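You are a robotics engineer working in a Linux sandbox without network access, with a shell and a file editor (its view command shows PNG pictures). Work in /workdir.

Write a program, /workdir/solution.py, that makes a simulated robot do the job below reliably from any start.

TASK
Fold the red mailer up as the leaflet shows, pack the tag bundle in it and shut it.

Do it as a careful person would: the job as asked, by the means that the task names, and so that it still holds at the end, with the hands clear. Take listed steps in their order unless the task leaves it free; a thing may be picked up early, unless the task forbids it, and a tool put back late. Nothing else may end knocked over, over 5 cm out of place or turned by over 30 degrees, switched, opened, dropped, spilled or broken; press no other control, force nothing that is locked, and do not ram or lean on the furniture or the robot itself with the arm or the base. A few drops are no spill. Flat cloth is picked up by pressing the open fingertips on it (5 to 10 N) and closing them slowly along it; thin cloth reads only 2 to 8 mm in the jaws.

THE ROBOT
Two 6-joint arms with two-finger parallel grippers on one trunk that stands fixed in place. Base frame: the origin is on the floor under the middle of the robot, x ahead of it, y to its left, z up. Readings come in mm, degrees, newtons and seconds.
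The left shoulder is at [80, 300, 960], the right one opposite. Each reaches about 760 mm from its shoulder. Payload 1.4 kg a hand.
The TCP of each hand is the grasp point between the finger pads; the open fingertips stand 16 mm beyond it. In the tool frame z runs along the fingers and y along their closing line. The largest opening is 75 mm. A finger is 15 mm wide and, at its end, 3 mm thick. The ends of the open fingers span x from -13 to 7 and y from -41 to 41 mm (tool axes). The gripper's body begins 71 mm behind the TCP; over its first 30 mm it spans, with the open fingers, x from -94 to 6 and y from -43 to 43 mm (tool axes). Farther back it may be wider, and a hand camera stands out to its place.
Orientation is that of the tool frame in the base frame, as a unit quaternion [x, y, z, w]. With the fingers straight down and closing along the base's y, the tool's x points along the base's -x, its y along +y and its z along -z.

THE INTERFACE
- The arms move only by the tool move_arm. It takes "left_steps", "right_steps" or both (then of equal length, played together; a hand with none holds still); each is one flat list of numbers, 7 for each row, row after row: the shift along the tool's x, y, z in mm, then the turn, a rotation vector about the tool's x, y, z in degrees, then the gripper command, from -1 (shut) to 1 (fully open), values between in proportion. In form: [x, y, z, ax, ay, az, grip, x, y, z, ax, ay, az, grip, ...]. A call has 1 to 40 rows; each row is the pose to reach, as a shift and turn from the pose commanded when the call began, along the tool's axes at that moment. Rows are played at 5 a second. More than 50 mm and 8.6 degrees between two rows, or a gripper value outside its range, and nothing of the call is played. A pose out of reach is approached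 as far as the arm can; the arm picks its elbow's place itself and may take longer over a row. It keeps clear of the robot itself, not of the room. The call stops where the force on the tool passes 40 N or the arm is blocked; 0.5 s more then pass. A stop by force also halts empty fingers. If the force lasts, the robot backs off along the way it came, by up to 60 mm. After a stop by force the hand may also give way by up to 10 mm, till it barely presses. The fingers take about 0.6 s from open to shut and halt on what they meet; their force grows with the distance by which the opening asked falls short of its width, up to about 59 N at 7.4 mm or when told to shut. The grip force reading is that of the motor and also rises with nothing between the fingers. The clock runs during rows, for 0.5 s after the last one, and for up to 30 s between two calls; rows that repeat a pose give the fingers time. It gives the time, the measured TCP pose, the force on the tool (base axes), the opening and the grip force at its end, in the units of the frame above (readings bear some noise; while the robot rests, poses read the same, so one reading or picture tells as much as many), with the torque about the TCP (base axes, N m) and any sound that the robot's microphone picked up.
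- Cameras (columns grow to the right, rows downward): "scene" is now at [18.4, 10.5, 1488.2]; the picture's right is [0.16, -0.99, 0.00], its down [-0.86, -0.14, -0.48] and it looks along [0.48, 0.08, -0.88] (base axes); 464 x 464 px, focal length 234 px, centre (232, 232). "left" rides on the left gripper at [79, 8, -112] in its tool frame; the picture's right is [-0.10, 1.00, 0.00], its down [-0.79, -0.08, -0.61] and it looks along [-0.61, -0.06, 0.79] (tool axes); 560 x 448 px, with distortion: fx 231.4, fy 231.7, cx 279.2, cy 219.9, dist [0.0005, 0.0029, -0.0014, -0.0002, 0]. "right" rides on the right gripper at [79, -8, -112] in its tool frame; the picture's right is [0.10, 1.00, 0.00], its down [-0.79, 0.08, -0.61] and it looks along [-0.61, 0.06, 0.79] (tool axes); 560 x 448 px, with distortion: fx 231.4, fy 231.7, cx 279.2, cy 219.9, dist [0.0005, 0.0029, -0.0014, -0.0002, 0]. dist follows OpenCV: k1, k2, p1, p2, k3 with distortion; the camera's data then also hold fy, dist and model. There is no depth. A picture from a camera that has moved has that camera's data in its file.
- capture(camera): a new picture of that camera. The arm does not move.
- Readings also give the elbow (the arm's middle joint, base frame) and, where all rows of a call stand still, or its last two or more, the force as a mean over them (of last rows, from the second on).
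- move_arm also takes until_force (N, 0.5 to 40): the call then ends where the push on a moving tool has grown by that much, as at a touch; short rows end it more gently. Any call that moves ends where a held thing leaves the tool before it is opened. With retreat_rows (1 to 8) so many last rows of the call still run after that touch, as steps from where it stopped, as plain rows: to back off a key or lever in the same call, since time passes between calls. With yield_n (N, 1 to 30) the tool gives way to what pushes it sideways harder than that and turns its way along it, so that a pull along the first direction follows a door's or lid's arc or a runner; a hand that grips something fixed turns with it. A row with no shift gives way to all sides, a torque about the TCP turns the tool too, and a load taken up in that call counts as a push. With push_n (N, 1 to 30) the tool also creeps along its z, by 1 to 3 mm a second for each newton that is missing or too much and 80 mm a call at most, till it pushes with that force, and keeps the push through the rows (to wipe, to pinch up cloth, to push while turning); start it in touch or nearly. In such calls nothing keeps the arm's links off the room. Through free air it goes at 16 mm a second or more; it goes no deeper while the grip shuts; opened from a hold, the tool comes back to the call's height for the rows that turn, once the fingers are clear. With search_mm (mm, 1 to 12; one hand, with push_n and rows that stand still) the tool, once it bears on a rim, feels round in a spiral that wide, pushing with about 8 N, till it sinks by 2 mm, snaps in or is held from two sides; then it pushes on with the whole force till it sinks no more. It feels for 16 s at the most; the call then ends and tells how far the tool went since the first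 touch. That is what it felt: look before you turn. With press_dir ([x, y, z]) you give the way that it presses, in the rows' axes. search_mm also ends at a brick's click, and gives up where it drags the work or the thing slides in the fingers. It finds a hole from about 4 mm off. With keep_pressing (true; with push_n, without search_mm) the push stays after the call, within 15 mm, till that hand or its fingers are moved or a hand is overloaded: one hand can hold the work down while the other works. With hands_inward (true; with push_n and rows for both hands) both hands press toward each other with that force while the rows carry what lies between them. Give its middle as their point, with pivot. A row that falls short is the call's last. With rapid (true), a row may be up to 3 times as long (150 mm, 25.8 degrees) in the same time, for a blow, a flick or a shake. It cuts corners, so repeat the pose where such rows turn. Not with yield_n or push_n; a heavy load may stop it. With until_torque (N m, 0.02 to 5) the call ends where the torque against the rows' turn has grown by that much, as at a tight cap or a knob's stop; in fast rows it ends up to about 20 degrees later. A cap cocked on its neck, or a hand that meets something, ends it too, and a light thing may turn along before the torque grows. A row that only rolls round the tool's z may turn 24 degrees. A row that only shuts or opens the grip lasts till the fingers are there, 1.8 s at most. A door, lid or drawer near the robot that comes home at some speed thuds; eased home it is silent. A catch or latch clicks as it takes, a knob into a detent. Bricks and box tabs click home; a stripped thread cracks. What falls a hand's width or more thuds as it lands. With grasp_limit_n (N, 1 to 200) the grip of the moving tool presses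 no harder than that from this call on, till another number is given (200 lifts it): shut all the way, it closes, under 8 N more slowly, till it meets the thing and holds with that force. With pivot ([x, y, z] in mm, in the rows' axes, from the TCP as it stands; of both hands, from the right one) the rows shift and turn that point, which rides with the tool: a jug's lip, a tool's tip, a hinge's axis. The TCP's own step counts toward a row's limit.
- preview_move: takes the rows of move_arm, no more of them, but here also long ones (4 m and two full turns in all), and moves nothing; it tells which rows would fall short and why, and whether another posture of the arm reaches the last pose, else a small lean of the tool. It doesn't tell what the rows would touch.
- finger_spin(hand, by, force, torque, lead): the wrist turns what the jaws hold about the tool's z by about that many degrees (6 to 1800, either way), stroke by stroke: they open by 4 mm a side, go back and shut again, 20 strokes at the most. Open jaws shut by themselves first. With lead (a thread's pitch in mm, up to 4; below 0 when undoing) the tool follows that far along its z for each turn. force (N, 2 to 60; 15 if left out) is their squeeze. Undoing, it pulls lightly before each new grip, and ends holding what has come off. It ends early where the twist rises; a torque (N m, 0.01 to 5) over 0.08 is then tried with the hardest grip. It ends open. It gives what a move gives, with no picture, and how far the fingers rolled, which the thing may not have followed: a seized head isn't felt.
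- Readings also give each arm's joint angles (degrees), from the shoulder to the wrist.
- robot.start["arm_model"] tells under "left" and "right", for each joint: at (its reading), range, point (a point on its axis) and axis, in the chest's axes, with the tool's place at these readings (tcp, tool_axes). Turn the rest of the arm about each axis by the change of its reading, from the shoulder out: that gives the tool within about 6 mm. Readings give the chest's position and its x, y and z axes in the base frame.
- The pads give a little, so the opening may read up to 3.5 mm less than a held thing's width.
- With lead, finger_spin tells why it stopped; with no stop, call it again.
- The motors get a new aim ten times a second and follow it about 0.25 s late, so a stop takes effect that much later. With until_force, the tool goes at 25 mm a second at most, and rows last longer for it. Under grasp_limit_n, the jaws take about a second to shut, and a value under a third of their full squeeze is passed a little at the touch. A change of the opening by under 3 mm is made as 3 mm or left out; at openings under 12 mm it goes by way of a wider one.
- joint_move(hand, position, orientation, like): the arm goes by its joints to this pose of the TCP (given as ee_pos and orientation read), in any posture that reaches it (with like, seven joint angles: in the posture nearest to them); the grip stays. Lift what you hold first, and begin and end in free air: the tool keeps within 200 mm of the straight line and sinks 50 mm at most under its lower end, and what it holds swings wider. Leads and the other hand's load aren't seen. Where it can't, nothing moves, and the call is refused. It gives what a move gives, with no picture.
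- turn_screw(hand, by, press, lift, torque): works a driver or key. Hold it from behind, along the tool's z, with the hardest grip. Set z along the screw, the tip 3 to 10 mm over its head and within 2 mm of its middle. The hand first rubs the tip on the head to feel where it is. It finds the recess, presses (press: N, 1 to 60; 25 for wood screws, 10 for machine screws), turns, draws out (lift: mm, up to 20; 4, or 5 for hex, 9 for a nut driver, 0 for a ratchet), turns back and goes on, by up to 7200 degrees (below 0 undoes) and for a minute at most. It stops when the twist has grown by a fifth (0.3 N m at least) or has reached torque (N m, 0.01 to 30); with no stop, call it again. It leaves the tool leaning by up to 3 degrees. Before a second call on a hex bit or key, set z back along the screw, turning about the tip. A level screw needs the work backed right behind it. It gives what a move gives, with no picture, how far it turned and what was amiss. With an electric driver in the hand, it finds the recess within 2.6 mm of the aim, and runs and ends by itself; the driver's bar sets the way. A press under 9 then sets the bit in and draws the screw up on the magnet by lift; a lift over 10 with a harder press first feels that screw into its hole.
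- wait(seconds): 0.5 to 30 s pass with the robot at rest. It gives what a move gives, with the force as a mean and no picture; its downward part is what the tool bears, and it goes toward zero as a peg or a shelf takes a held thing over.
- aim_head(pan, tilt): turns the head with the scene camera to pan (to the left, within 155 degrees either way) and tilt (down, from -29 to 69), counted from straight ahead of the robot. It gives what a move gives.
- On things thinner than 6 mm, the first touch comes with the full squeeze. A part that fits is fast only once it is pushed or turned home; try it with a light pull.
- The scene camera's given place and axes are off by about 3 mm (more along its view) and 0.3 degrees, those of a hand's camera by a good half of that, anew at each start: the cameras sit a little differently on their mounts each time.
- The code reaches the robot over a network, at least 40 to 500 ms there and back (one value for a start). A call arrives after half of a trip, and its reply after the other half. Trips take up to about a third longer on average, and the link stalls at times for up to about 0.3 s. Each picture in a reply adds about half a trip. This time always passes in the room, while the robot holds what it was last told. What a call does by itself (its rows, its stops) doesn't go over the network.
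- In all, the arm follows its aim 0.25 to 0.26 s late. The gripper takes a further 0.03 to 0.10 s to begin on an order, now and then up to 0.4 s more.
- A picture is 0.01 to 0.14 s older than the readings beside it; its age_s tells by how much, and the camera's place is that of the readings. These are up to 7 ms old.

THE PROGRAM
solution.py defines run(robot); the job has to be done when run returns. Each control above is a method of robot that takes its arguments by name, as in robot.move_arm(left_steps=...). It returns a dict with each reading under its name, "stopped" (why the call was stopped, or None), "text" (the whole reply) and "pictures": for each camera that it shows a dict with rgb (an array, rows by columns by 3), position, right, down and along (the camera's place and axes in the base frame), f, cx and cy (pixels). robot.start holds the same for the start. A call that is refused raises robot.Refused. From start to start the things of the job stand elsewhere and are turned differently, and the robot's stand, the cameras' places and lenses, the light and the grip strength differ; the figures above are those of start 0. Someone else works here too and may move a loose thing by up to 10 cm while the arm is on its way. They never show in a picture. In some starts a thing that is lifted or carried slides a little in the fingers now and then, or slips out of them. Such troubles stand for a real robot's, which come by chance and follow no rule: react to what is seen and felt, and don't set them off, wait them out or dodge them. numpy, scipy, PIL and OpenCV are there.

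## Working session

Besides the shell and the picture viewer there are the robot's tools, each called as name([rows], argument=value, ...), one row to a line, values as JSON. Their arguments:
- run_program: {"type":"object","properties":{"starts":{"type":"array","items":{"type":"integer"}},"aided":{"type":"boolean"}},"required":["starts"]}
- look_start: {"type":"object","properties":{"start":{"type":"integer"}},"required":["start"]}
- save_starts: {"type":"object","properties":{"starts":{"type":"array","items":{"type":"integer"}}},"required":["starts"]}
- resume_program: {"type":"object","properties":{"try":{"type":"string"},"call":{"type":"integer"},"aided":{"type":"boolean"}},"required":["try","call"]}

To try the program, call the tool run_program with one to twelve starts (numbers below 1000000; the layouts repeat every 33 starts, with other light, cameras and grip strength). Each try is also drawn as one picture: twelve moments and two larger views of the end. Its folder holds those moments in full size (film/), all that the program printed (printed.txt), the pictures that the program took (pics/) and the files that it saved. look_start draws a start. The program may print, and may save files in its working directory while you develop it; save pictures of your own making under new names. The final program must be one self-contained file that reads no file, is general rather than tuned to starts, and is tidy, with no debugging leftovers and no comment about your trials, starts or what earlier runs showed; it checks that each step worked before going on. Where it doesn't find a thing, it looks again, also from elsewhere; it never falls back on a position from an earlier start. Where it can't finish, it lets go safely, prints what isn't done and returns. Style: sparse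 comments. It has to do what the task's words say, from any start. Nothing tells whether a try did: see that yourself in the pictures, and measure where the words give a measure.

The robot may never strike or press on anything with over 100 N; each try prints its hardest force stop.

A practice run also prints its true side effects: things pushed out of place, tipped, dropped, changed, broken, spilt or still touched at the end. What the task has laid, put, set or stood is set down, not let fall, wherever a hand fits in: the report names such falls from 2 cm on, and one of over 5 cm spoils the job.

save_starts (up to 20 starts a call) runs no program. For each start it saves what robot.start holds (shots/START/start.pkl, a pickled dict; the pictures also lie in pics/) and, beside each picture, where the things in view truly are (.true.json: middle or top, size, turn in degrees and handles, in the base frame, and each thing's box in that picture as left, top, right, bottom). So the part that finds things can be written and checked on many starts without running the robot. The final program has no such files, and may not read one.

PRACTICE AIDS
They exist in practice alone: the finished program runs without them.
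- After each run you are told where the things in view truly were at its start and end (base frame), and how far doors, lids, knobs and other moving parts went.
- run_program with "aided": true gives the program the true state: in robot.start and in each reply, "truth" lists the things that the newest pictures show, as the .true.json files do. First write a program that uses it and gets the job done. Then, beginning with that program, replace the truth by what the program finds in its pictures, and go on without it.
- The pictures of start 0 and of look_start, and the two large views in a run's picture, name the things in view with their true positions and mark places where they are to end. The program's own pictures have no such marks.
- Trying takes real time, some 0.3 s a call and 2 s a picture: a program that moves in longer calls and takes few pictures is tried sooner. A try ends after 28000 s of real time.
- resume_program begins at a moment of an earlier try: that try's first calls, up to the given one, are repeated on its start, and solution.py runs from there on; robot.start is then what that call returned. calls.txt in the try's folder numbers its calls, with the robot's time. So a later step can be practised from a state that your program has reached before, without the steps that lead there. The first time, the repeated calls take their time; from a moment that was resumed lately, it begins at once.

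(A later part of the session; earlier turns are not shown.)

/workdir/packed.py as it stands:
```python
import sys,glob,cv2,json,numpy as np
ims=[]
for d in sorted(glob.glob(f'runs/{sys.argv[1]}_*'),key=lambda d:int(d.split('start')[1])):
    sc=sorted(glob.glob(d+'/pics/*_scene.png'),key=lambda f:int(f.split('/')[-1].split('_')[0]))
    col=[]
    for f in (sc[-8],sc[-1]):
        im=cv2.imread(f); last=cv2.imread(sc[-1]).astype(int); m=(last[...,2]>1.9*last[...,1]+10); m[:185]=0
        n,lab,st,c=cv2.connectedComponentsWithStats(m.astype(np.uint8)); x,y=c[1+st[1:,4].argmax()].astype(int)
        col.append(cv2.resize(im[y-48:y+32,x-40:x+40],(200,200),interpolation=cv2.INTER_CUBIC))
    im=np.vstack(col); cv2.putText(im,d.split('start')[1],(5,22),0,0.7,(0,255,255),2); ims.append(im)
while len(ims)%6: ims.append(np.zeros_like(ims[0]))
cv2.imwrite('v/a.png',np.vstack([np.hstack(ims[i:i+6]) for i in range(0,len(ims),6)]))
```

View /workdir/runs/125_start2532/film.png

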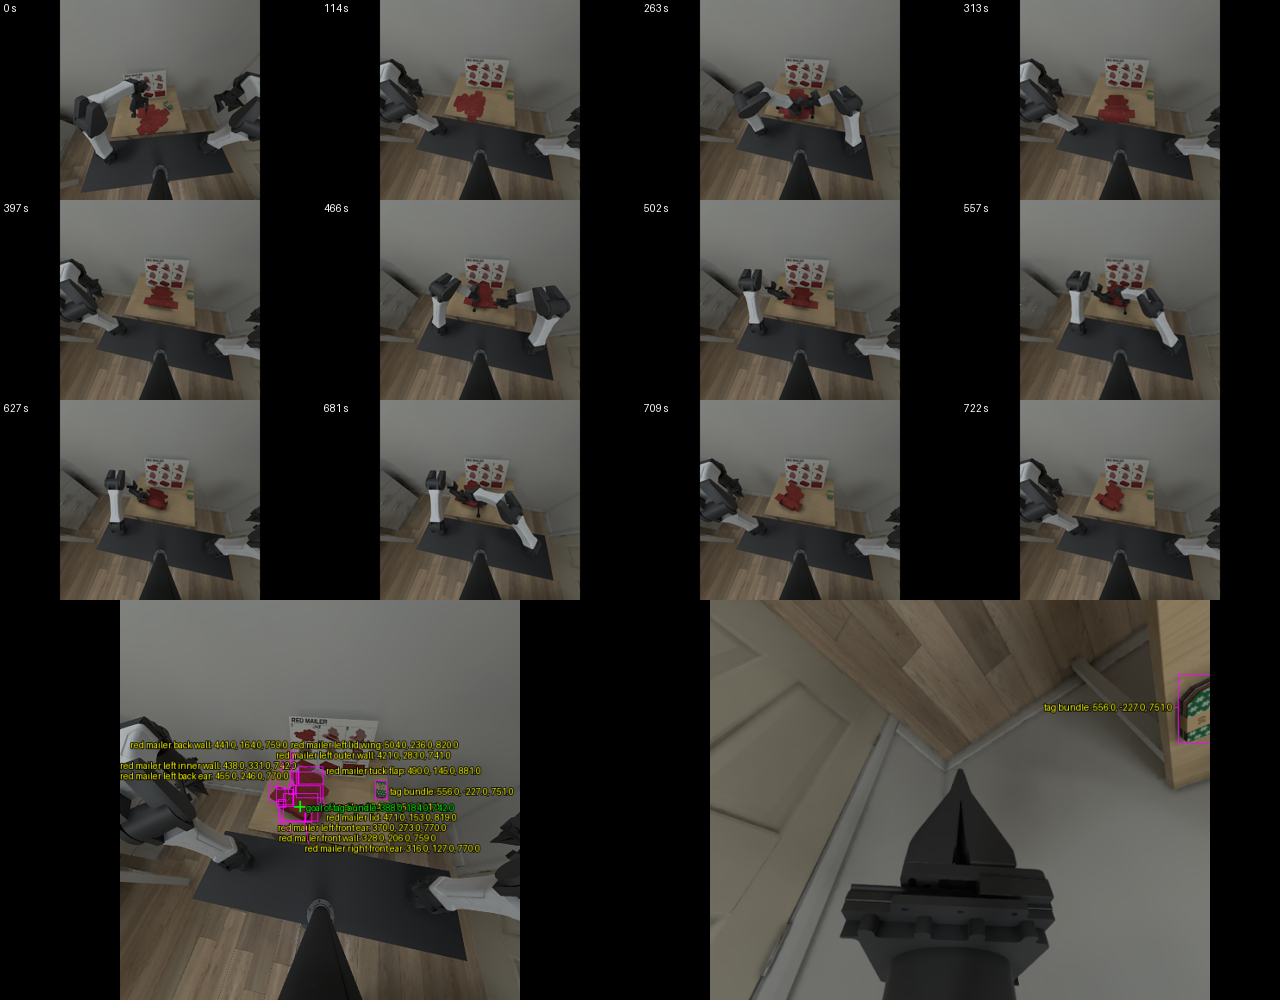

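```bash
cd /workdir && cmp solution.py v/final_123.py && echo same && wc -l solution.py dev/*.py && python3 packed.py 125 && ls runs | tail -15
```

```text
same
  2082 solution.py
   136 dev/a_kin.py
   141 dev/b_model.py
   268 dev/c_view.py
   153 dev/d_arm.py
   117 dev/dbg.py
    70 dev/dry.py
    73 dev/e_room.py
    17 dev/edges.py
   119 dev/f_hands.py
    24 dev/fitb.py
    30 dev/fitc.py
   184 dev/g_eyes.py
   325 dev/h_move.py
   614 dev/k_job.py
    11 dev/layouts.py
    93 dev/m_run.py
    26 dev/mc.py
     3 dev/mom.py
    60 dev/mosaic.py
    11 dev/off.py
    28 dev/ops.py
    16 dev/ortho.py
     2 dev/sub.py
    14 dev/t_flat.py
    15 dev/vis0.py
     1 dev/x1.py
    29 dev/x2.py
     1 dev/x3.py
     8 dev/z1.py
    10 dev/zc.py
    17 dev/zeval.py
    12 dev/zq.py
     9 dev/zr.py
    13 dev/zraw.py
    21 dev/zsee.py
     8 dev/zst.py
    11 dev/ztab.py
  4772 total
124_start2186
124_start2220
124_start2254
124_start2288
124_start2323
125_start2357
125_start2391
125_start2425
125_start2460
125_start2497
125_start2532
125_start2566
125_start2604
125_start2638
125_start2672
```

View /workdir/v/a.png

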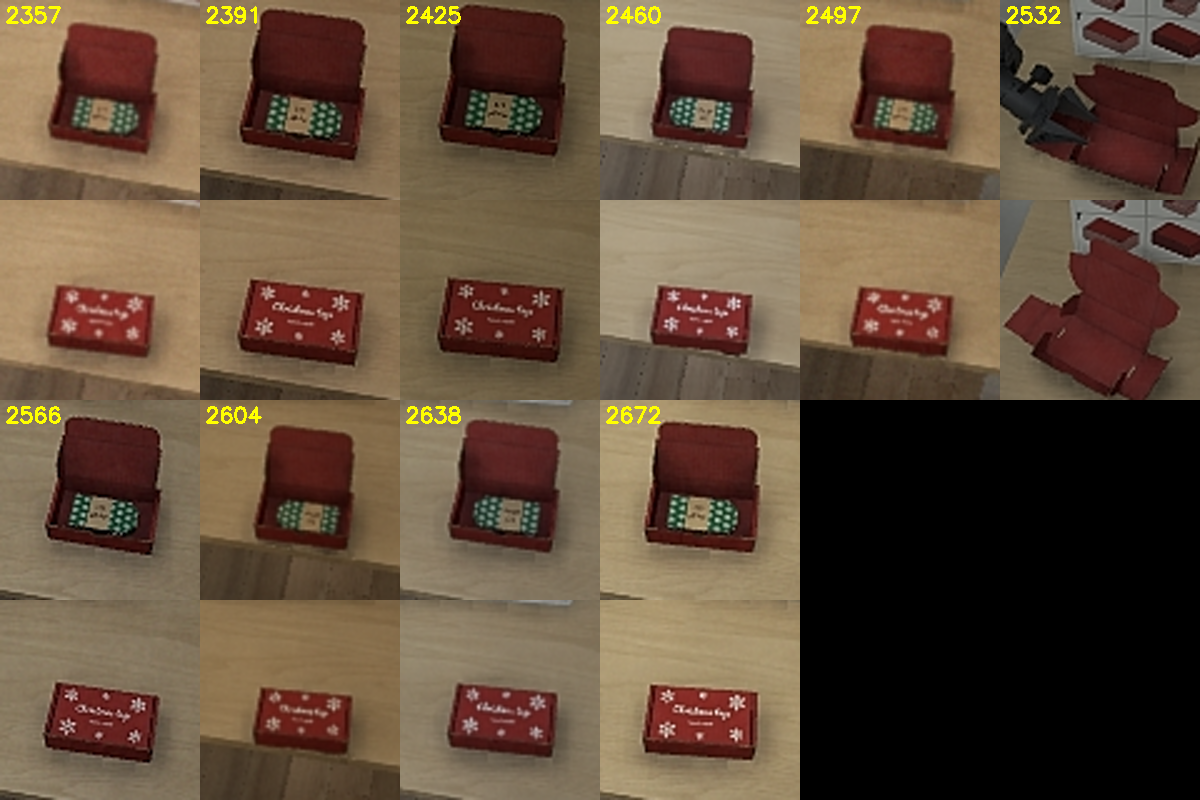

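```bash
cd /workdir && cat dev/m_run.py && cat dev/c_view.py && cat runs/125_start2532/printed.txt
```

```text
# ---------------------------------------------------------------- the job

class Job(Folder):
    def __init__(self, robot):
        super().__init__(robot)
        self.ready = self.packed = False

    def prepare(self):
        self.survey()
        self.calibrate(3)
        self.clear_bundle()
        self.bring_blank()
        self.calibrate(5)
        self.clear_bundle()
        self.ready = True

    def pack(self):
        self.centre_box()
        for _ in range(4):
            self.find_bundle()
            inside, beside = (Bundle((*self.box.at(u, v)[:2], self.box.place[2])) for u, v in ((0, 2), (172, -15)))
            if self.carry_bundle(inside):
                break
            if self.bundle.gap(beside.origin[None]) < -20 and abs(sin(self.bundle.place[2] - beside.place[2])) < 0.2:
                raise Trouble("the right arm doesn't reach into the box")
            if not self.carry_bundle(beside):
                self.drag_bundle(beside.origin)
            self.park()
        self.park()
        self.see()
        u, v, _ = self.box.local(self.find_bundle().origin)
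        self.packed = abs(u) < 13 and abs(v) < 18

    def settled(self, name):
        return name not in self.loose and self.box.angles[name] > 75

    def steps(self):
        """Each step's name and action, what the creases may look like after it, and whether it is done."""
        def folded(*names, least=62):
            return lambda: all(self.box.angles[name] > least for name in names)
        yield 'finding the things', self.prepare, [], lambda: self.ready
        yield 'back wall', self.back_wall, [{'back': a, 'lid': b} for a, b in ((70, -10), (25, 25), (0, 0))], folded('back', least=55)
        yield 'front wall', self.front_wall, [{'front': a} for a in (72, 35, 0)], folded('front', least=55)
        for s in (-1, 1):
            ears = [(wall + ' ear', s) for wall in WALLS]
            yield f'{WORKER[s]} ears', partial(self.ears, s), [dict(zip(ears, x)) for x in ((88, 88), (88, 0), (0, 0))], folded(*ears)
        for s in (1, -1):
            outcomes = [side_angles(s, *x) for x in ((90, 90, 90), (45, 50, 50), (0, 17, 3))]
            yield f'{WORKER[s]} side wall', partial(self.side, s), outcomes, partial(self.settled, ('inner', s))
        yield 'packing the tag bundle', self.pack, [], lambda: self.packed
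        for s in (1, -1):
            yield f'{WORKER[s]} wing', partial(self.wing, s), [{('wing', s): a} for a in (62, 0)], partial(self.settled, ('wing', s))
        yield 'shutting the lid', self.lid, [{'lid': a, 'tuck': b} for a, b in ((91, 88), (50, 55), (-8, 50))], partial(self.settled, 'lid')

    def attempt(self, action, outcomes, done):
        for _ in range(4):
            try:
                action()
                if outcomes and 'tuck' not in self.loose:
                    self.see()
            except Trouble as trouble:
                print('Trouble:', trouble)
                self.troubled()  #D
                self.free_hands()
                with suppress(Trouble):
                    if outcomes:
                        self.see({}, *outcomes)
            if done():
                return True
        return False

    def work(self):
        """Does the steps in their order; gives the names of those that are left."""
        steps = list(self.steps())
        for k, (name, *step) in enumerate(steps):
            if self.skipped(k, name): continue  #D
            try:
                if self.attempt(*step):
                    continue
            except Exception as error:
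                print('Error:', repr(error))
                self.crashed()  #D
            with suppress(Exception):
                self.free_hands()
            return [name for name, *_ in steps[k:]]
        return []


def run(robot):
    left = Job(robot).work()
    print('Not done: ' + ', '.join(left) if left else 'The mailer is packed and shut.')


# ---------------------------------------------------------------- pictures

class View:
    """A picture with the place of its camera."""

    def __init__(self, picture):
        self.rgb = picture['rgb'].astype(np.float32)
        u, _, vt = np.linalg.svd(np.column_stack([picture[k] for k in ('right', 'down', 'along')]))
        self.position, self.axes = np.array(picture['position'], float), u @ vt
        self.focal = vec(picture['f'], picture.get('fy', picture['f']))
        self.centre = vec(picture['cx'], picture['cy'])
        self.dist = picture.get('dist', np.zeros(5))
        self.smooth = cv2.GaussianBlur(self.rgb, (0, 0), 0.5)
        self.red = reddish(self.smooth)
        self.hidden = np.zeros(self.red.shape, np.uint8)
        self.doubt = 1.0, 0.15  # of its place, in mm and degrees
        self.camera = self.mount = None

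    def nudged(self, by):
        view = copy.copy(self)
        view.position, view.axes = self.position + by[:3], spin(by[3:6]) @ self.axes
        return view

    def project(self, points):
        c = (points - self.position) @ self.axes
        z = np.where(c[..., 2] > 15, c[..., 2], np.nan)
        x, y = c[..., 0] / z, c[..., 1] / z
        k1, k2, p1, p2, k3 = self.dist
        r2 = np.minimum(x * x + y * y, 4)
        k = 1 + r2 * (k1 + r2 * (k2 + r2 * k3))
        xy = np.stack([x * k + 2 * p1 * x * y + p2 * (r2 + 2 * x * x), y * k + p1 * (r2 + 2 * y * y) + 2 * p2 * x * y], -1)
        return xy * self.focal + self.centre

    def shows(self, px, margin=4):
        h, w = self.red.shape
        px = np.nan_to_num(px)
        inside = (px[..., 0] > margin) & (px[..., 0] < w - margin) & (px[..., 1] > margin) & (px[..., 1] < h - margin)
        return inside & (self.hidden[px[..., 1].clip(0, h - 1).astype(int), px[..., 0].clip(0, w - 1).astype(int)] == 0)

    def paint(self, pieces):
        """The pixels that convex pieces cover, each given by points."""
        mask = np.zeros(self.red.shape, np.uint8)
        for px in map(self.project, pieces):
            px = px[np.isfinite(px[:, 0])]
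            if len(px) > 2:
                cv2.fillConvexPoly(mask, cv2.convexHull(np.round(px * 8).astype(np.int32)), 1, shift=3)
        return mask

    def from_above(self, image, xs, ys, z=TABLE):
        """An image laid out on a level plane: rows along x, columns along y."""
        x, y = np.meshgrid(xs, ys, indexing='ij')
        px = np.nan_to_num(self.project(np.stack([x, y, np.full(x.shape, z)], -1)), nan=-9).astype(np.float32)
        return cv2.remap(image.astype(np.float32), px[..., 0], px[..., 1], cv2.INTER_LINEAR)

    def votes(self, mask):
        return (2.0 * mask - 1) * (self.hidden == 0)


def reddish(rgb):
    return (rgb[..., 0] > 1.8 * rgb[..., 1] + 4) & (rgb[..., 2] > 0.6 * rgb[..., 1] - 6)


def flat_labels():
    """Which panel each spot of the flat blank belongs to, four spots a millimetre."""
    labels = np.full((1920, 1920), 255, np.uint8)
    for k, outline in enumerate(OUTLINES.values()):
        cv2.fillPoly(labels, [np.round((outline[:, 1::-1] + 240) * 4).astype(np.int32)], k)
    return labels


def edge_points(step=3.5):
    """Points along each panel's outline: panel, point, outward normal."""
    rows = []
    for k, outline in enumerate(OUTLINES.values()):
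        for a, b in zip(outline, np.roll(outline, -1, axis=0)):
            count = int(np.linalg.norm(b - a) / step)
            rows += [[k, *a + (b - a) * (i + 0.5) / count, *unit(cross(b - a, UP))] for i in range(count)]
    rows = np.array([row for row in rows if abs(row[1]) < END - 1 or abs(row[2]) > 12])
    return rows[:, 0].astype(int), rows[:, 1:4], rows[:, 4:]


def carries(crease, name):
    return name is not None and (name == crease or carries(crease, PANELS[name][0]))


LABELS = flat_labels()
EDGE_PANEL, EDGE_POINT, EDGE_NORMAL = edge_points()
CARRIES = np.array([[carries(crease, name) for crease in CREASES] for name in PANELS])


def covered(mailer, eye, points):
    """Whether the rays from an eye through the points meet card."""
    met = np.zeros(len(points), bool)
    for k, name in enumerate(PANELS):
        start = mailer.local(eye, name)
        ray = mailer.local(points, name) - start
        far = (CARD / 2 - start[2]) / np.where(ray[:, 2] == 0, 1e-9, ray[:, 2])
        spot = np.round((start[:2] + far[:, None] * ray[:, :2] + 240) * 4).clip(0, 1919).astype(int)
        met |= (far > 0) & (LABELS[spot[:, 0], spot[:, 1]] == k)
    return met


def outline(view, mailer):
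    """The mailer's outline as a camera would see it: panels, points, pixels and outward directions in the picture."""
    R, t = (np.array(x)[EDGE_PANEL] for x in zip(*map(mailer.pose, PANELS)))
    P, N, Z = np.einsum('nij,nj->ni', R, EDGE_POINT) + t, np.einsum('nij,nj->ni', R, EDGE_NORMAL), R[:, :, 2]
    along, ray = np.cross(Z, N), P - view.position
    out = np.cross(along, ray)
    out *= (np.sign((out * N).sum(1)) / np.linalg.norm(out, axis=1))[:, None]
    pixel = np.linalg.norm(ray, axis=1, keepdims=True) / view.focal[0]
    free = ~covered(mailer, view.position, P + 0.6 * out) & ~covered(mailer, view.position, P + 3 * pixel * out)
    P = P + out * CARD / 2 * np.abs((Z * out).sum(1, keepdims=True))
    px = view.project(P)
    n = (view.project(P + along) - px)[:, ::-1] * (1, -1)
    n *= (np.sign((n * (view.project(P + out) - px)).sum(1)) / np.linalg.norm(n, axis=1))[:, None]
    ok = free & np.isfinite(n[:, 0]) & view.shows(px - 3 * n) & view.shows(px + 3 * n)
    return EDGE_PANEL[ok], P[ok], px[ok], n[ok]


def edge_offsets(view, px, n, reach):
    """How far out from each pixel the nearest border of the red lies; NaN where there is none."""
    line = (px[:, None] + np.arange(-reach - 4, reach + 4.1, 0.5)[:, None] * n[:, None]).astype(np.float32)
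    rgb = cv2.remap(view.smooth, line[..., 0], line[..., 1], cv2.INTER_LINEAR)
    red, green = reddish(rgb), rgb[..., 1]
    step = green[:, 4:] - green[:, :-4]
    a, b, c = step[:, 5:-7], step[:, 6:-6], step[:, 7:-5]
    found = (b >= a) & (b > c) & (b > 9) & (red[:, :-16] | red[:, 4:-12]) & ~red[:, 16:] & view.shows(line[:, 12:-4])
    found &= b > 0.6 * maximum_filter1d(step, 13, axis=1)[:, 6:-6]
    offsets = np.arange(-reach, reach + 0.1, 0.5) + 0.25 * (a - c) / np.minimum(a - 2 * b + c, -1e-3)
    offsets = np.where(found, offsets, np.nan)
    return offsets[np.arange(len(px)), np.nan_to_num(np.abs(offsets), nan=999).argmin(1)]


def slopes(view, mailer, panel, P, n):
    """How outline pixels move with the mailer's place and creases, and with the camera's place and the red's spread."""
    g = np.column_stack([((view.project(P + 0.1 * e) - view.project(P)) * n).sum(1) * 10 for e in np.eye(3)])

    def turning(axis, at):
        return np.radians((g * np.cross(axis, P - at)).sum(1))
    creases = [turning(mailer.way(*axis, 0, parent), mailer.at(*at, CARD / 2, parent)) for parent, at, axis, _ in map(PANELS.get, CREASES)]
    return (np.column_stack([g[:, :2], turning(UP, mailer.origin), np.array(creases).T * CARRIES[panel]]),
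            np.column_stack([-g, *[-turning(e, view.position) for e in np.eye(3)], np.ones(len(P))]))


class Fit:
    """The mailer and the cameras, moved from a guess till the outlines match the pictures."""

    def __init__(self, views, guess, doubt, reaches=(24, 24, 16, 16, 10, 6, 4, 3, 2)):
        size = len(doubt)
        prior = np.diag(1 / np.concatenate([doubt] + [[*np.repeat(view.doubt, 3), 0.3] for view in views]) ** 2)
        x, self.guess, self.mailer, self.views = np.zeros(len(prior)), guess, guess, list(views)
        for reach in reaches:
            H, pull, misses = prior.copy(), -prior @ x, []
            for k, view in enumerate(self.views):
                panel, P, px, n = outline(view, self.mailer)
                if len(P) < 3:
                    continue
                span = max(min(reach, int(reach * 1.6 * view.focal[0] / np.linalg.norm(P.mean(0) - view.position))), 2)
                miss = edge_offsets(view, px, n, span) - x[size + 7 * k + 6]
                ok = np.isfinite(miss)
                J = np.zeros((ok.sum(), len(x)))
                J[:, :size], J[:, size + 7 * k:size + 7 * k + 7] = slopes(view, self.mailer, panel[ok], P[ok], n[ok])
                scale = max(span / 4, 0.6)
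                weight = 1 / (scale ** 2 + miss[ok] ** 2)
                H += J.T * weight @ J
                pull += J.T * weight @ miss[ok]
                misses += list(miss)
            x += np.linalg.solve(H, pull)
            self.mailer = Mailer(guess.place + x[:3], {name: guess.angles[name] + d for name, d in zip(CREASES, x[3:size])})
            self.views = [view.nudged(x[size + 7 * k:]) for k, view in enumerate(views)]
        self.spread = np.linalg.inv(H)
        self.matched = int((np.abs(misses) < 1.2).sum())
        self.share = self.matched / max(len(misses), 1)

    def merit(self):
        """The red area that the fitted mailer explains, less the other area that it claims, weighted by the outline's match."""
        pieces = [card_points(self.mailer, only=[name]) for name in PANELS]
        return (1 + self.share) * sum((view.paint(pieces) * view.votes(view.red)).sum() * np.sum((self.mailer.origin - view.position) ** 2)
                                      / view.focal.prod() for view in self.views)


def doubts(place=(8, 8, 5), loose=()):
    return np.r_[place, [15 if name in loose else 2 if loose else 0.1 for name in CREASES]]


def best_match(image, stamp, turns):
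    """Row, column and turn at which a stamp covers most of an image's votes, with that sum."""
    best = -np.inf, None
    for turn in turns:
        score = cv2.filter2D(image, -1, stamp(turn), borderType=cv2.BORDER_CONSTANT)
        best = max(best, (score.max(), (*np.unravel_index(score.argmax(), score.shape), turn)), key=lambda x: x[0])
    return best


def stamp_of(pieces, step, radius, rim=0):
    size = int(radius / step)
    stamp = np.zeros((2 * size + 1, 2 * size + 1), np.uint8)
    for piece in pieces:
        cv2.fillConvexPoly(stamp, cv2.convexHull(np.round((piece[:, 1::-1] / step + size) * 8).astype(np.int32)), 1, shift=3)
    around = cv2.dilate(stamp, np.ones((3, 3), np.uint8), iterations=int(rim / step)) - stamp
    return stamp.astype(np.float32) - around


def search_mailer(view, mailer, farthest=1000, step=4):
    """The place on the table that suits a mailer, folded as this one, best."""
    xs, ys = np.arange(0, 1000, step), np.arange(-550, 750, step)
    votes, most = view.from_above(view.votes(view.red), xs, ys), 180
    votes[xs > farthest] = np.minimum(votes[xs > farthest], 0)
    if mailer.angles['front'] > 45:
        # a box looks much the same either way round, and what lies in it isn't red
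        votes, most = cv2.morphologyEx(votes, cv2.MORPH_CLOSE, np.ones((17, 17), np.uint8)), 60

    def stamp(turn):
        turned = Mailer((*mailer.place[:2], turn), mailer.angles)
        rays = [turned.corners(name) - view.position for name in PANELS]
        return stamp_of([view.position + ray * (TABLE - view.position[2]) / ray[:, 2:] - turned.origin for ray in rays], step, 300)
    i, j, turn = best_match(votes, stamp, mailer.place[2] + np.arange(-most, most, 5))[1]
    return Mailer((xs[i], ys[j], turn), mailer.angles)


GREEN_PATCHES = [np.array([(a, b, 0) for a, b in corners], float) for corners in (
    ((8, -27), (39, -27), (52, -14), (52, 14), (39, 27), (8, 27)), ((-52, -27), (-27, -27), (-27, 27), (-52, 27)))]


def search_bundle(view, near=None):
    """The bundle by the two green patches on its top, anywhere or near where it has lain; None if it doesn't show."""
    r, g, b = np.moveaxis(view.smooth, -1, 0)
    green = np.clip((g / (r + 2) - 0.94) * 6, 0, 1) * np.clip((g / (b + 2) - 1.03) * 10, 0, 1) * (view.hidden == 0)
    xs, ys, turns, flips = np.arange(150, 1000, 3), np.arange(-550, 650, 3), np.arange(-180, 180, 6), (0, 180)
    if near is not None:
        xs, ys = (middle + np.arange(-190, 190, 3) for middle in near.place[:2])
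        turns, flips = near.place[2] + np.arange(-84, 85, 6), (0,)
    for step in (3, 1):
        top = view.from_above(green, xs, ys, TABLE + Bundle.SIZE[2])
        size = 2 * int(7 / step) + 1
        top = cv2.morphologyEx(top, cv2.MORPH_CLOSE, cv2.getStructuringElement(cv2.MORPH_ELLIPSE, (size, size)))
        score, (i, j, turn) = best_match(top, lambda t: stamp_of([p @ spin([0, 0, t]).T for p in GREEN_PATCHES], step, 72, 9), turns)
        place = xs[i], ys[j], turn
        xs, ys = place[0] + np.arange(-90, 90), place[1] + np.arange(-90, 90)
        turns = [turn + flip + d for flip in flips for d in np.arange(-9, 10, 1.5)]
    return Bundle(place) if score > 1800 else None


def search_table(view, on):
    """The table's edges and the front right corner of the leaflet; on is a spot on the table."""
    xs, ys = np.arange(120, 1000, 2), np.arange(-600, 900, 2)
    r, g, b, red, hidden = (view.from_above(x, xs, ys) for x in (*np.moveaxis(view.smooth, -1, 0), view.red, view.hidden))
    known = cv2.erode(((red + hidden < 0.1) & (r > 0)).astype(np.uint8), np.ones((5, 5), np.uint8)) > 0
    light, tint = np.log(r + g + 10), (r - b) / (r + 5)
    near = np.outer(np.abs(xs - on[0] - 50) < 110, np.abs(ys - on[1]) < 220) & known
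    light, tint = light - np.median(light[near]), tint - np.median(tint[near])
    wood = np.clip(1.5 - np.abs(light) / 0.16 - np.abs(tint) / 0.08, -1, 1) * known

    def ends(votes, middle):
        total = np.cumsum(votes)
        return total[:middle].argmin(), middle + total[middle:].argmax()
    right, left = ends(wood[np.abs(xs - on[0] - 40) < 80].sum(0), np.searchsorted(ys, on[1]))
    front = ends(wood[:, right:left].sum(1), np.searchsorted(xs, on[0]))[0]
    steps = (np.clip(np.roll(light, -2, 0) - np.roll(light, 2, 0), -0.3, 0.3) * known)[:, right:left].sum(1)
    front += steps[max(front - 6, 0):front + 7].argmax() - min(front, 6)
    pale = ((tint < -0.15) & (light > -0.45) & known).astype(np.uint8)
    pale[:front + 125] = pale[front + 265:] = pale[:, :right + 8] = pale[:, left - 8:] = 0
    _, labels, stats, _ = cv2.connectedComponentsWithStats(cv2.dilate(pale, np.ones((5, 5), np.uint8)))
    i, j = np.nonzero(pale * np.isin(labels, 1 + np.flatnonzero(stats[1:, cv2.CC_STAT_AREA] > 1200)))
    leaflet = vec(xs[i.min()], ys[j.min()]) if len(i) else vec(xs[front] + 360, ys[right])
    return Table(xs[front], ys[right], ys[left], leaflet)
Trouble: the front wall doesn't lift
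Trouble: no room for the hands
Trouble: the arm stopped: out of reach
Trouble: the mailer doesn't show as expected
Trouble: the mailer has been moved
Trouble: the mailer has been moved
Not done: right side wall, left side wall, packing the tag bundle, right wing, left wing, shutting the lid
```

```bash
cd /workdir && sed -n 1,330p dev/k_job.py
```

```text
# ---------------------------------------------------------------- folding

LENGTH = {'front': 157, 'back': 157, 'lid': 145, 'tuck': 137, 'outer': 93, 'top': 87, 'ear': 43, 'wing': 83}
WORKER = {-1: 'left', 1: 'right'}
WALLS = 'front', 'back'
LID_DEPTH = 78  # from the TCP to the crease of the pinched lid
SLANTS = 28, 31, 34, 37  # how far a hand that folds a side wall may lean toward the robot
TUCKED = 122  # far enough for the tuck flap to pass inside the front wall, but it stays springy and holds the lid


def moment(kind, angle):
    """What it takes to fold a crease so far, in N mm."""
    return 0.028 * LENGTH[kind] * np.clip(0.41 * angle + 8, 0, max(angle, 0))


def pad(R, toward, width):
    """The end of the pad of the finger that lies toward a side."""
    return vec(1, np.sign(R[:, 1] @ toward) * width / 2, 16)


def side_angles(s, outer, top, inner):
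    return {('outer', s): outer, ('top', s): top, ('inner', s): inner}


def front_push(box, lean, angle, share=1.0):
    """The outer pad on the front wall, at first on its overhanging edge; the tool starts with this lean."""
    width = np.interp(angle, (0, 40, 90), (75, 70, 30))
    R = frame(box.way(0.1, sin(np.interp(angle, (0, 60), (lean, 10))), -1), box.way(-1, 0))
    if angle < 80:
        depth = np.interp(angle, (30, 70), (lean - 2, 8))
        p, push = box.at(-42, -WALL - 45.5 * cos(angle), 0.8 + 45.5 * sin(angle)) + R[:, 2] * depth, box.way(0, 4)
    else:
        p = box.but({'front': angle}).at(-42, -WALL - 38, 0, 'front')
        push = moment('front', angle) / 38 * box.way(0, sin(angle), cos(angle))
    return Aim(p, R, width, push * share, pad(R, box.way(0, -1), width))


def wall_grip(box, angle, width=SHUT):
    box = box.but({'front': angle})
    return Aim(box.at(-42, -WALL - 22, CARD / 2, 'front'), frame(box.way(0, 1, 0, 'front'), box.way(-1, 0)), width)


def side_grip(box, tilt, width=SHUT):
    return Aim(box.at(-78, -20, 28), frame(box.way(0, sin(tilt), -cos(tilt)), box.way(0, -1)), width)


def way_to(start, end):
    return places_between(start, vec(*end[:2], start[2] + wrap(end[2] - start[2])))


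class Folder(Mover):
    def __init__(self, robot):
        super().__init__(robot)
        self.lid_depth, self.slant = LID_DEPTH, SLANTS[0]

    def hold(self, hand, work, boxes, spots, force=20, gripping=False):
        """Pins the card down on one of these spots, clear of the other hand's work and of the card in all these states."""
        card = np.vstack([raised_points(box) for box in boxes])
        work = work[::max(len(work) // 7, 1)] + work[-1:]
        out = outward(hand, self.box.origin)[0]

        def options():
            for tilt in (30, 20, 42):
                for azimuth in (0, 25, 50, -25, 75):
                    for roll in (0, 45, -45, 90, -90):
                        R = frame(pointing(out - SIGN[hand] * azimuth, tilt), -pointing(out, 90)) @ spin([0, 0, roll])
                        yield from (Aim(self.box.at(u, v, CARD), R, tip=lowest_tip(R)) for u, v in spots)

        def room(aim):
            own = min(self.room(hand, [aim, aim.shifted(-aim.R[:, 2] * 60)], work[-1]), hand_gap(aim, card).min(initial=99) + 6)
            return own if own < 4 else min(own, self.room(OTHER[hand], work, aim, alone=False))

        aim = choose(options(), room)
        if not gripping and self.room(hand, [aim], alone=False) < min(room(aim), 15):
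            self.park(OTHER[hand])
        self.travel(hand, aim.shifted(-aim.R[:, 2] * 60))
        self.confirm()
        self.go(hand, aim.shifted(-aim.R[:, 2] * 4), speed=100)
        self.go(hand, aim.shifted(UP * 2), aim.but(push=-UP * 4), aim.but(push=-UP * force), speed=50)

    def skis(self, s, tilt=54, turn=0):
        """The orientation in which the slopes of both fingers lie level across a side of the box."""
        way = self.box.way(-s * cos(turn), sin(turn))
        return frame(way * sin(tilt) - UP * cos(tilt), way)

    def steady(self, s, work, spot=(78, -12), width=24):
        """Holds the box down by a finished side wall."""
        hand, p = WORKER[s], self.box.at(s * spot[0], spot[1], 48.6)
        aims = (Aim(p, self.skis(s, tilt, turn), width, tip=vec(-15, 0, 6)) for tilt in (44, 50, 55) for turn in (0, -10, -20, 10, -30))
        aim = choose(aims, lambda aim: min(self.room(hand, [aim], work[0]), self.room(OTHER[hand], work, aim, alone=False) - 4), 14)
        starts = aim.shifted(UP * 30), aim.shifted(UP * 5 - 28 * aim.R[:, 2])
        self.travel(hand, choose(starts, lambda start: hand_gap(start, self.things()).min(), 10, -np.inf))
        self.confirm()
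        self.go(hand, aim.shifted(UP * 3), *[aim.but(push=-UP * force) for force in (7, 7, 11, 17)], speed=50)
        self.see()

    def ear_press(self, s, angles, alongs, force=0):
        """The fingers on the top edges of a side's ears, so far along them, with the walls at these angles."""
        box = self.box.but(dict(zip(WALLS, angles)))
        front, back = (box.at(s * (EAR + along), k * (WALL + 54.3 - 0.6 * along), 0.8, (wall + ' ear', s))
                       for wall, k, along in zip(WALLS, (-1, 1), alongs))
        _, span, rise = (back - front) @ box.R
        R = spin(box.way(np.degrees(np.arctan2(rise, max(span, 50))), 0)) @ self.skis(s)
        return Aim((front + back) / 2, R, max(span - 11, SHUT), -UP * force, vec(-21, 0, 0))

    def wall_angles(self):
        return vec(*(self.box.angles[wall] for wall in WALLS))

    def raise_walls(self, s):
        """Draws the front and back walls upright by the ears of one side, and holds them so."""
        hand, press, drift = WORKER[s], partial(self.ear_press, s), 0
        for _ in range(5):
            angles = self.wall_angles()
            aside = np.interp(angles.min(), (50, 66), (-0.5, 1.5)) - drift
            options = (vec(a + aside, a - aside) for a in np.arange(26, 36, 0.5))
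            alongs = choose(options, lambda option: OPEN - press(angles, option).width, 0, -np.inf)
            self.travel(hand, press(angles, alongs).shifted(UP * 30))
            self.confirm()
            self.go(hand, press(angles, alongs).shifted(UP * 3), *[press(angles, alongs, force) for force in (7, 7, 14, 14)], speed=50)
            for goal, force in ((72, 18), (90, 18), (91, 18)):
                ends = np.maximum(angles, goal)
                self.play({hand: [press(a, alongs, force) for a in np.linspace(angles, ends, int((ends - angles).max() / 5) + 2)[1:]]})
                box, tool = self.see(dict(zip(WALLS, ends))), self.arms[hand].actual(vec(-21, 0, 0))
                angles = self.wall_angles()
                touches = (tool.p + box.way(0, k * (tool.width + 11) / 2) for k in (-1, 1))
                alongs = vec(*(s * box.local(p, (wall + ' ear', s))[0] - EAR for wall, p in zip(WALLS, touches)))
                print('    alongs', alongs, self.box.local(tool.p), tool.width)  #D
                if angles.min() > 85 or alongs.max() > 40:
                    break
            if angles.min() > 85 and alongs.max() < 33:
                return
            # the fingers have slid along the ears; the walls now rest steeper, which gives a better hold
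            drift += np.clip((box.local(tool.p)[1] - 0.8) / 2, -2, 2)
            self.let_go(hand)
            self.see({'front': 66, 'back': 64})
        raise Trouble("the front and back walls don't come upright")

    def release(self, hand):
        self.let_go(hand)
        self.park(hand, OTHER[hand])

    def pry(self, hand, edge, angles, force):
        """Lifts a flat flap by the friction of a pad on its cut edge; gives the way off it."""
        def pushed(angle, along, down=0, out=0):
            aim, inward = edge(angle)
            return aim.shifted(-inward * out, push=inward * along - UP * down)
        self.travel(hand, pushed(0, 0, out=4).shifted(UP * 30))
        self.go(hand, pushed(0, 0, out=4).shifted(UP * 3), speed=80)
        touch = (0, 1, 4), (0, 5, 4), (0, 5, 4), (3, 5, 2), (6, 4), (6, 4), (force(0) + 1, 2.5), (force(0), 1)
        self.play({hand: [pushed(0, *x) for x in touch] + [pushed(a, force(a)) for a in angles]})
        return pushed(angles[-1], 0), pushed(angles[-1] * 0.8, 0, out=22)

    # ------------------------------------------------------------ back wall

    def lid_edge(self, chord):
        box = self.box
        R, r = frame(box.way(0, -sin(4), -cos(4)), box.way(-1, 0)), TIP - WALL - min(chord, 45) ** 2 / 400
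        return (Aim(box.at(0, WALL + r * cos(chord), r * sin(chord) + 0.2), R, 70, tip=pad(R, box.way(0, 1), 70)),
                box.way(0, -cos(chord), -sin(chord)))

    def lid_grip(self, back, bend, width=SHUT, share=0.0, place=None):
        box = Mailer(self.box.place if place is None else place, {'back': back, 'lid': bend})
        force = share * (moment('back', back) + moment('lid', -bend)) / (LID - WALL)
        return Aim(box.at(0, LID, CARD / 2, 'lid'), frame(box.way(0, -1, 0, 'lid'), box.way(-1, 0)), width,
                   force * box.way(0, 0, 1, 'back'), vec(1, 0, self.lid_depth))

    def lift_lid(self):
        hand = 'left'
        # a first lift leaves the edge just off the table, where the pad gets below it
        self.go(hand, *self.pry(hand, self.lid_edge, np.arange(1, 20, 2), lambda a: 7), speed=60)
        for _ in range(5):
            self.pry(hand, self.lid_edge, np.r_[1:30:2, 31:65:3], lambda a: np.interp(a, (15, 40, 55), (4, 2, 1)))
            self.go(hand, self.lid_edge(0)[0].but(p=self.box.at(0, 84, 98), push=self.box.way(0, -1.5)), speed=70)
            back = self.see({'back': 33, 'lid': 59}, {'back': 0, 'lid': 0}).angles['back']
            if back > 15:
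                return self.pinch_lid(back, 88 - back)
            self.box = self.box.but({'back': 0, 'lid': 0})
        raise Trouble("the lid doesn't lift")

    def pinch_lid(self, back, bend):
        self.lid_depth = LID_DEPTH
        self.go('left', self.lid_grip(back, bend, 30), *[self.lid_grip(back, bend)] * 4, speed=60, grasp_limit_n=40)
        crease, tool = self.see({'back': back, 'lid': bend}).at(0, LID, CARD / 2, 'lid'), self.arms['left'].actual()
        self.lid_depth = (crease - tool.tcp()) @ tool.R[:, 2]

    def take_lid(self):
        """Takes the raised lid between the fingers, coming from its side."""
        self.lid_depth, back = LID_DEPTH, self.box.angles['back']
        rest, bend = self.box.angles['lid'], self.upright(self.box.place) - back

        def way_in(turn):
            wide = self.lid_grip(back, turn, OPEN)
            wide = wide.shifted(self.box.but({'lid': turn}).way(0, 0, np.clip(95 * sin(rest - turn), -45, 45), 'lid'))
            return [wide.shifted(self.box.way(-150, 0)), wide]
        aside, wide = choose(map(way_in, np.arange(max(rest, bend - 20), bend + 25, 5)), partial(self.room, 'left'), 5)
        self.travel('left', aside)
        self.confirm()
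        self.go('left', wide, speed=90)
        self.pinch_lid(back, bend)

    def upright(self, place):
        """The angle at which the left arm can hold the lid with the blank at a place."""
        return choose(range(82, 120, 4), lambda back: self.arms['left'].joints(self.lid_grip(back, 0, place=place).shifted(UP * 4))[1], 8)

    def back_wall(self):
        grip, flat = self.lid_grip, self.box.at(0, TIP, 0, 'tuck')[2] < TABLE + 60
        if flat:
            self.box = Mailer(self.box.place)
            self.bring_blank()
        self.loose |= {'back', 'lid'}
        self.hold('right', [self.lid_edge(0)[0], self.lid_edge(40)[0], *(grip(*x, share=1) for x in ((42, 45), (90, 0), (140, -45)))],
                  [self.box.but({'back': 140, 'lid': -45})], [(0, -18), (15, -18)])
        self.see()
        self.lift_lid() if flat else self.take_lid()
        self.go('left', *[grip(*x, share=1) for x in ((42, 45), (55, 32), (72, 16), (90, 0)) if x[0] > self.box.angles['back']], speed=60)
        self.go('left', *[grip(*x, share=1) for x in ((110, -20), (125, -35), (140, -45))], speed=70)
        self.peek()  #D
        self.go('left', grip(120, -30, share=0.5), grip(100, -15), grip(82, 0), speed=70)
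        self.see({'back': 82, 'lid': 0})
        self.go('left', grip(82, 0).shifted(UP * 4))
        self.let_go('right')
        self.park('right')
        self.drag_by_lid()

    def drag_by_lid(self):
        """Takes the blank to where its front wall sticks out over the table's edge."""
        goal = choose((self.edge_place + (x, 0, 0) for x in range(14)), lambda place: self.front_room(Mailer(place), 8), 2, -np.inf)
        path = way_to(self.box.place, goal)
        backs = np.maximum.accumulate([self.upright(place) for place in path])
        back, aim = backs[-1], goal
        self.go('left', *[self.lid_grip(a, 0, place=place).shifted(UP * 4) for a, place in zip(backs, path)], speed=100)
        self.box = self.box.but({'back': back, 'lid': 0})
        for _ in range(2):
            self.box = self.box.at_place(goal)
            miss = (Mailer(goal).at(-42, -RIM) - self.see().at(-42, -RIM))[0]
            if not 1.5 < abs(miss) < 25:
                break
            aim = aim + (miss, 0, 0)
            self.go('left', self.lid_grip(back, 0, place=aim).shifted(UP * 4), speed=50)
        box, wide = self.box, self.lid_grip(back, 0, OPEN, place=aim)
        self.hold('right', [self.arms['left'].aim, wide], [box], [(104, 0), (150, 0)], 12, gripping=True)
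        self.go('left', wide, wide.shifted(box.way(-150, 0)), speed=100)
        self.box = box.but({'back': 72, 'lid': -12})
        self.let_go('right')
        self.park()

    # ------------------------------------------------------------ front wall

    def front_room(self, box, lean):
        return self.room('left', [front_push(box, lean, 0, 0).shifted(box.way(0, -lean / 2))])

    def front_wall(self):
        hand = 'left'
        overhang = self.table.front - self.box.at(-42, -RIM)[0]
        if not 4 < overhang < 35 or abs(wrap(self.box.place[2] + 85)) > 18 or self.front_room(self.box, 6) < 0:
            self.take_lid()
            self.drag_by_lid()
            self.see()
        self.loose.add('front')
        lean = choose(range(16, 5, -1), partial(self.front_room, self.box), 1)

        def push(angle, share=1.0):
            return front_push(self.box, lean, angle, share)
        self.hold('right', [push(a) for a in range(0, 141, 20)] + [wall_grip(self.box, 88)],
                  [self.box.but({'front': a}) for a in (90, 140)], [(40, 22), (55, 10)], 24)
        start = front_push(self.see(), lean, 0, 0).shifted(self.box.way(0, -lean / 2))
        self.travel(hand, start.shifted(self.box.way(0, 12, 30)))
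        self.go(hand, start.shifted(UP * 14), start, push(0), speed=35)
        self.play({hand: [push(a) for a in np.r_[0, 0:40:2.5]]})
        self.peek()  #D
        self.play({hand: [push(a) for a in range(40, 141, 5)] + [push(a, 0) for a in range(135, 80, -10)]})
        if self.see({'front': 80}, {'front': 0}).angles['front'] < 50:
            raise Trouble("the front wall doesn't lift")
        self.go(hand, wall_grip(self.box, 88, 30), *[wall_grip(self.box, 88)] * 3, speed=60, grasp_limit_n=30)
        self.let_go('right')
        self.park('right')
        self.drag_to_bench(partial(wall_grip, angle=88))
        self.box = self.box.but({'front': 74})
        self.go(hand, wall_grip(self.box, 74), *[wall_grip(self.box, 74, 30)] * 2, speed=60)
        self.release(hand)

    def drag_to_bench(self, grip):
        """Takes the box, which the left hand holds, to where the hands have room."""
        self.go('left', *[grip(Mailer(place)) for place in way_to(self.box.place, self.bench_place)], speed=80)
        self.box = self.box.at_place(self.bench_place)

    def centre_box(self):
        """Brings the box back to its place if it has got away from it."""
        miss = self.box.place - self.bench_place
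        if np.abs(miss[:2]).max() < 25 and abs(wrap(miss[2])) < 10:
            return

        def room(grip):
            return self.room('left', [grip(self.box)], card=card_points(self.box, only=['lid', 'tuck', ('wing', -1)]))
        grip = partial(wall_grip, angle=self.box.angles['front'])
        if self.box.angles['outer', -1] > 80:
            grip = choose((partial(side_grip, tilt=tilt) for tilt in (25, 35, 45, 15)), room, least=-np.inf)
            if room(grip) < 0:
                return
        wide = grip(self.box, width=26)
        self.travel('left', wide.shifted(-60 * wide.R[:, 2]))
        self.confirm()
        self.go('left', wide, *[grip(self.box)] * 3, speed=60, grasp_limit_n=30)
        self.drag_to_bench(grip)
        self.go('left', *[grip(self.box, width=26)] * 3)
        self.release('left')
        self.see(place=(12, 12, 10))

    # ------------------------------------------------------------ ears

    def ear_push(self, s, wall, angle, share=1.0, tilt=38):
        box, name, t = self.box, (wall + ' ear', s), 1 if wall == 'back' else -1
        bent = box.but({name: angle, wall: np.interp(angle, (0, 110, 160), (box.angles[wall], 58, 45))})
        p, turn = bent.at(s * (EAR + 29), t * (WALL + 15), -4, name), np.interp(angle, (0, 90, 160), (-10, 0, 35))
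        p += bent.way(0, t, 0, wall) * max(TABLE + 9 - p[2], 0) / sin(bent.angles[wall])
        tilt = np.interp(angle, (10, 50), (tilt, 38))
        R = facing(WORKER[s], p, box.way(-s * cos(turn) * sin(tilt), t * sin(turn) * sin(38), -cos(tilt)), box.way(-s, 0))
        return Aim(p, R, SHUT, share * moment('ear', angle) / 29 * bent.way(0, 0, 1, name), vec(1, 0, 16))

    def ears(self, s):
        hand = WORKER[s]
        self.centre_box()
        work = [self.ear_push(s, wall, a) for wall in WALLS for a in (-25, 60, 110, 160)]
        self.hold(OTHER[hand], work, [self.box], [(-s * 10, 0), (-s * 25, 0)])
        self.see()
        for wall in WALLS:
            things = self.bundle.points()
            pushes = (partial(self.ear_push, s, wall, tilt=tilt) for tilt in (38, 33, 29))
```

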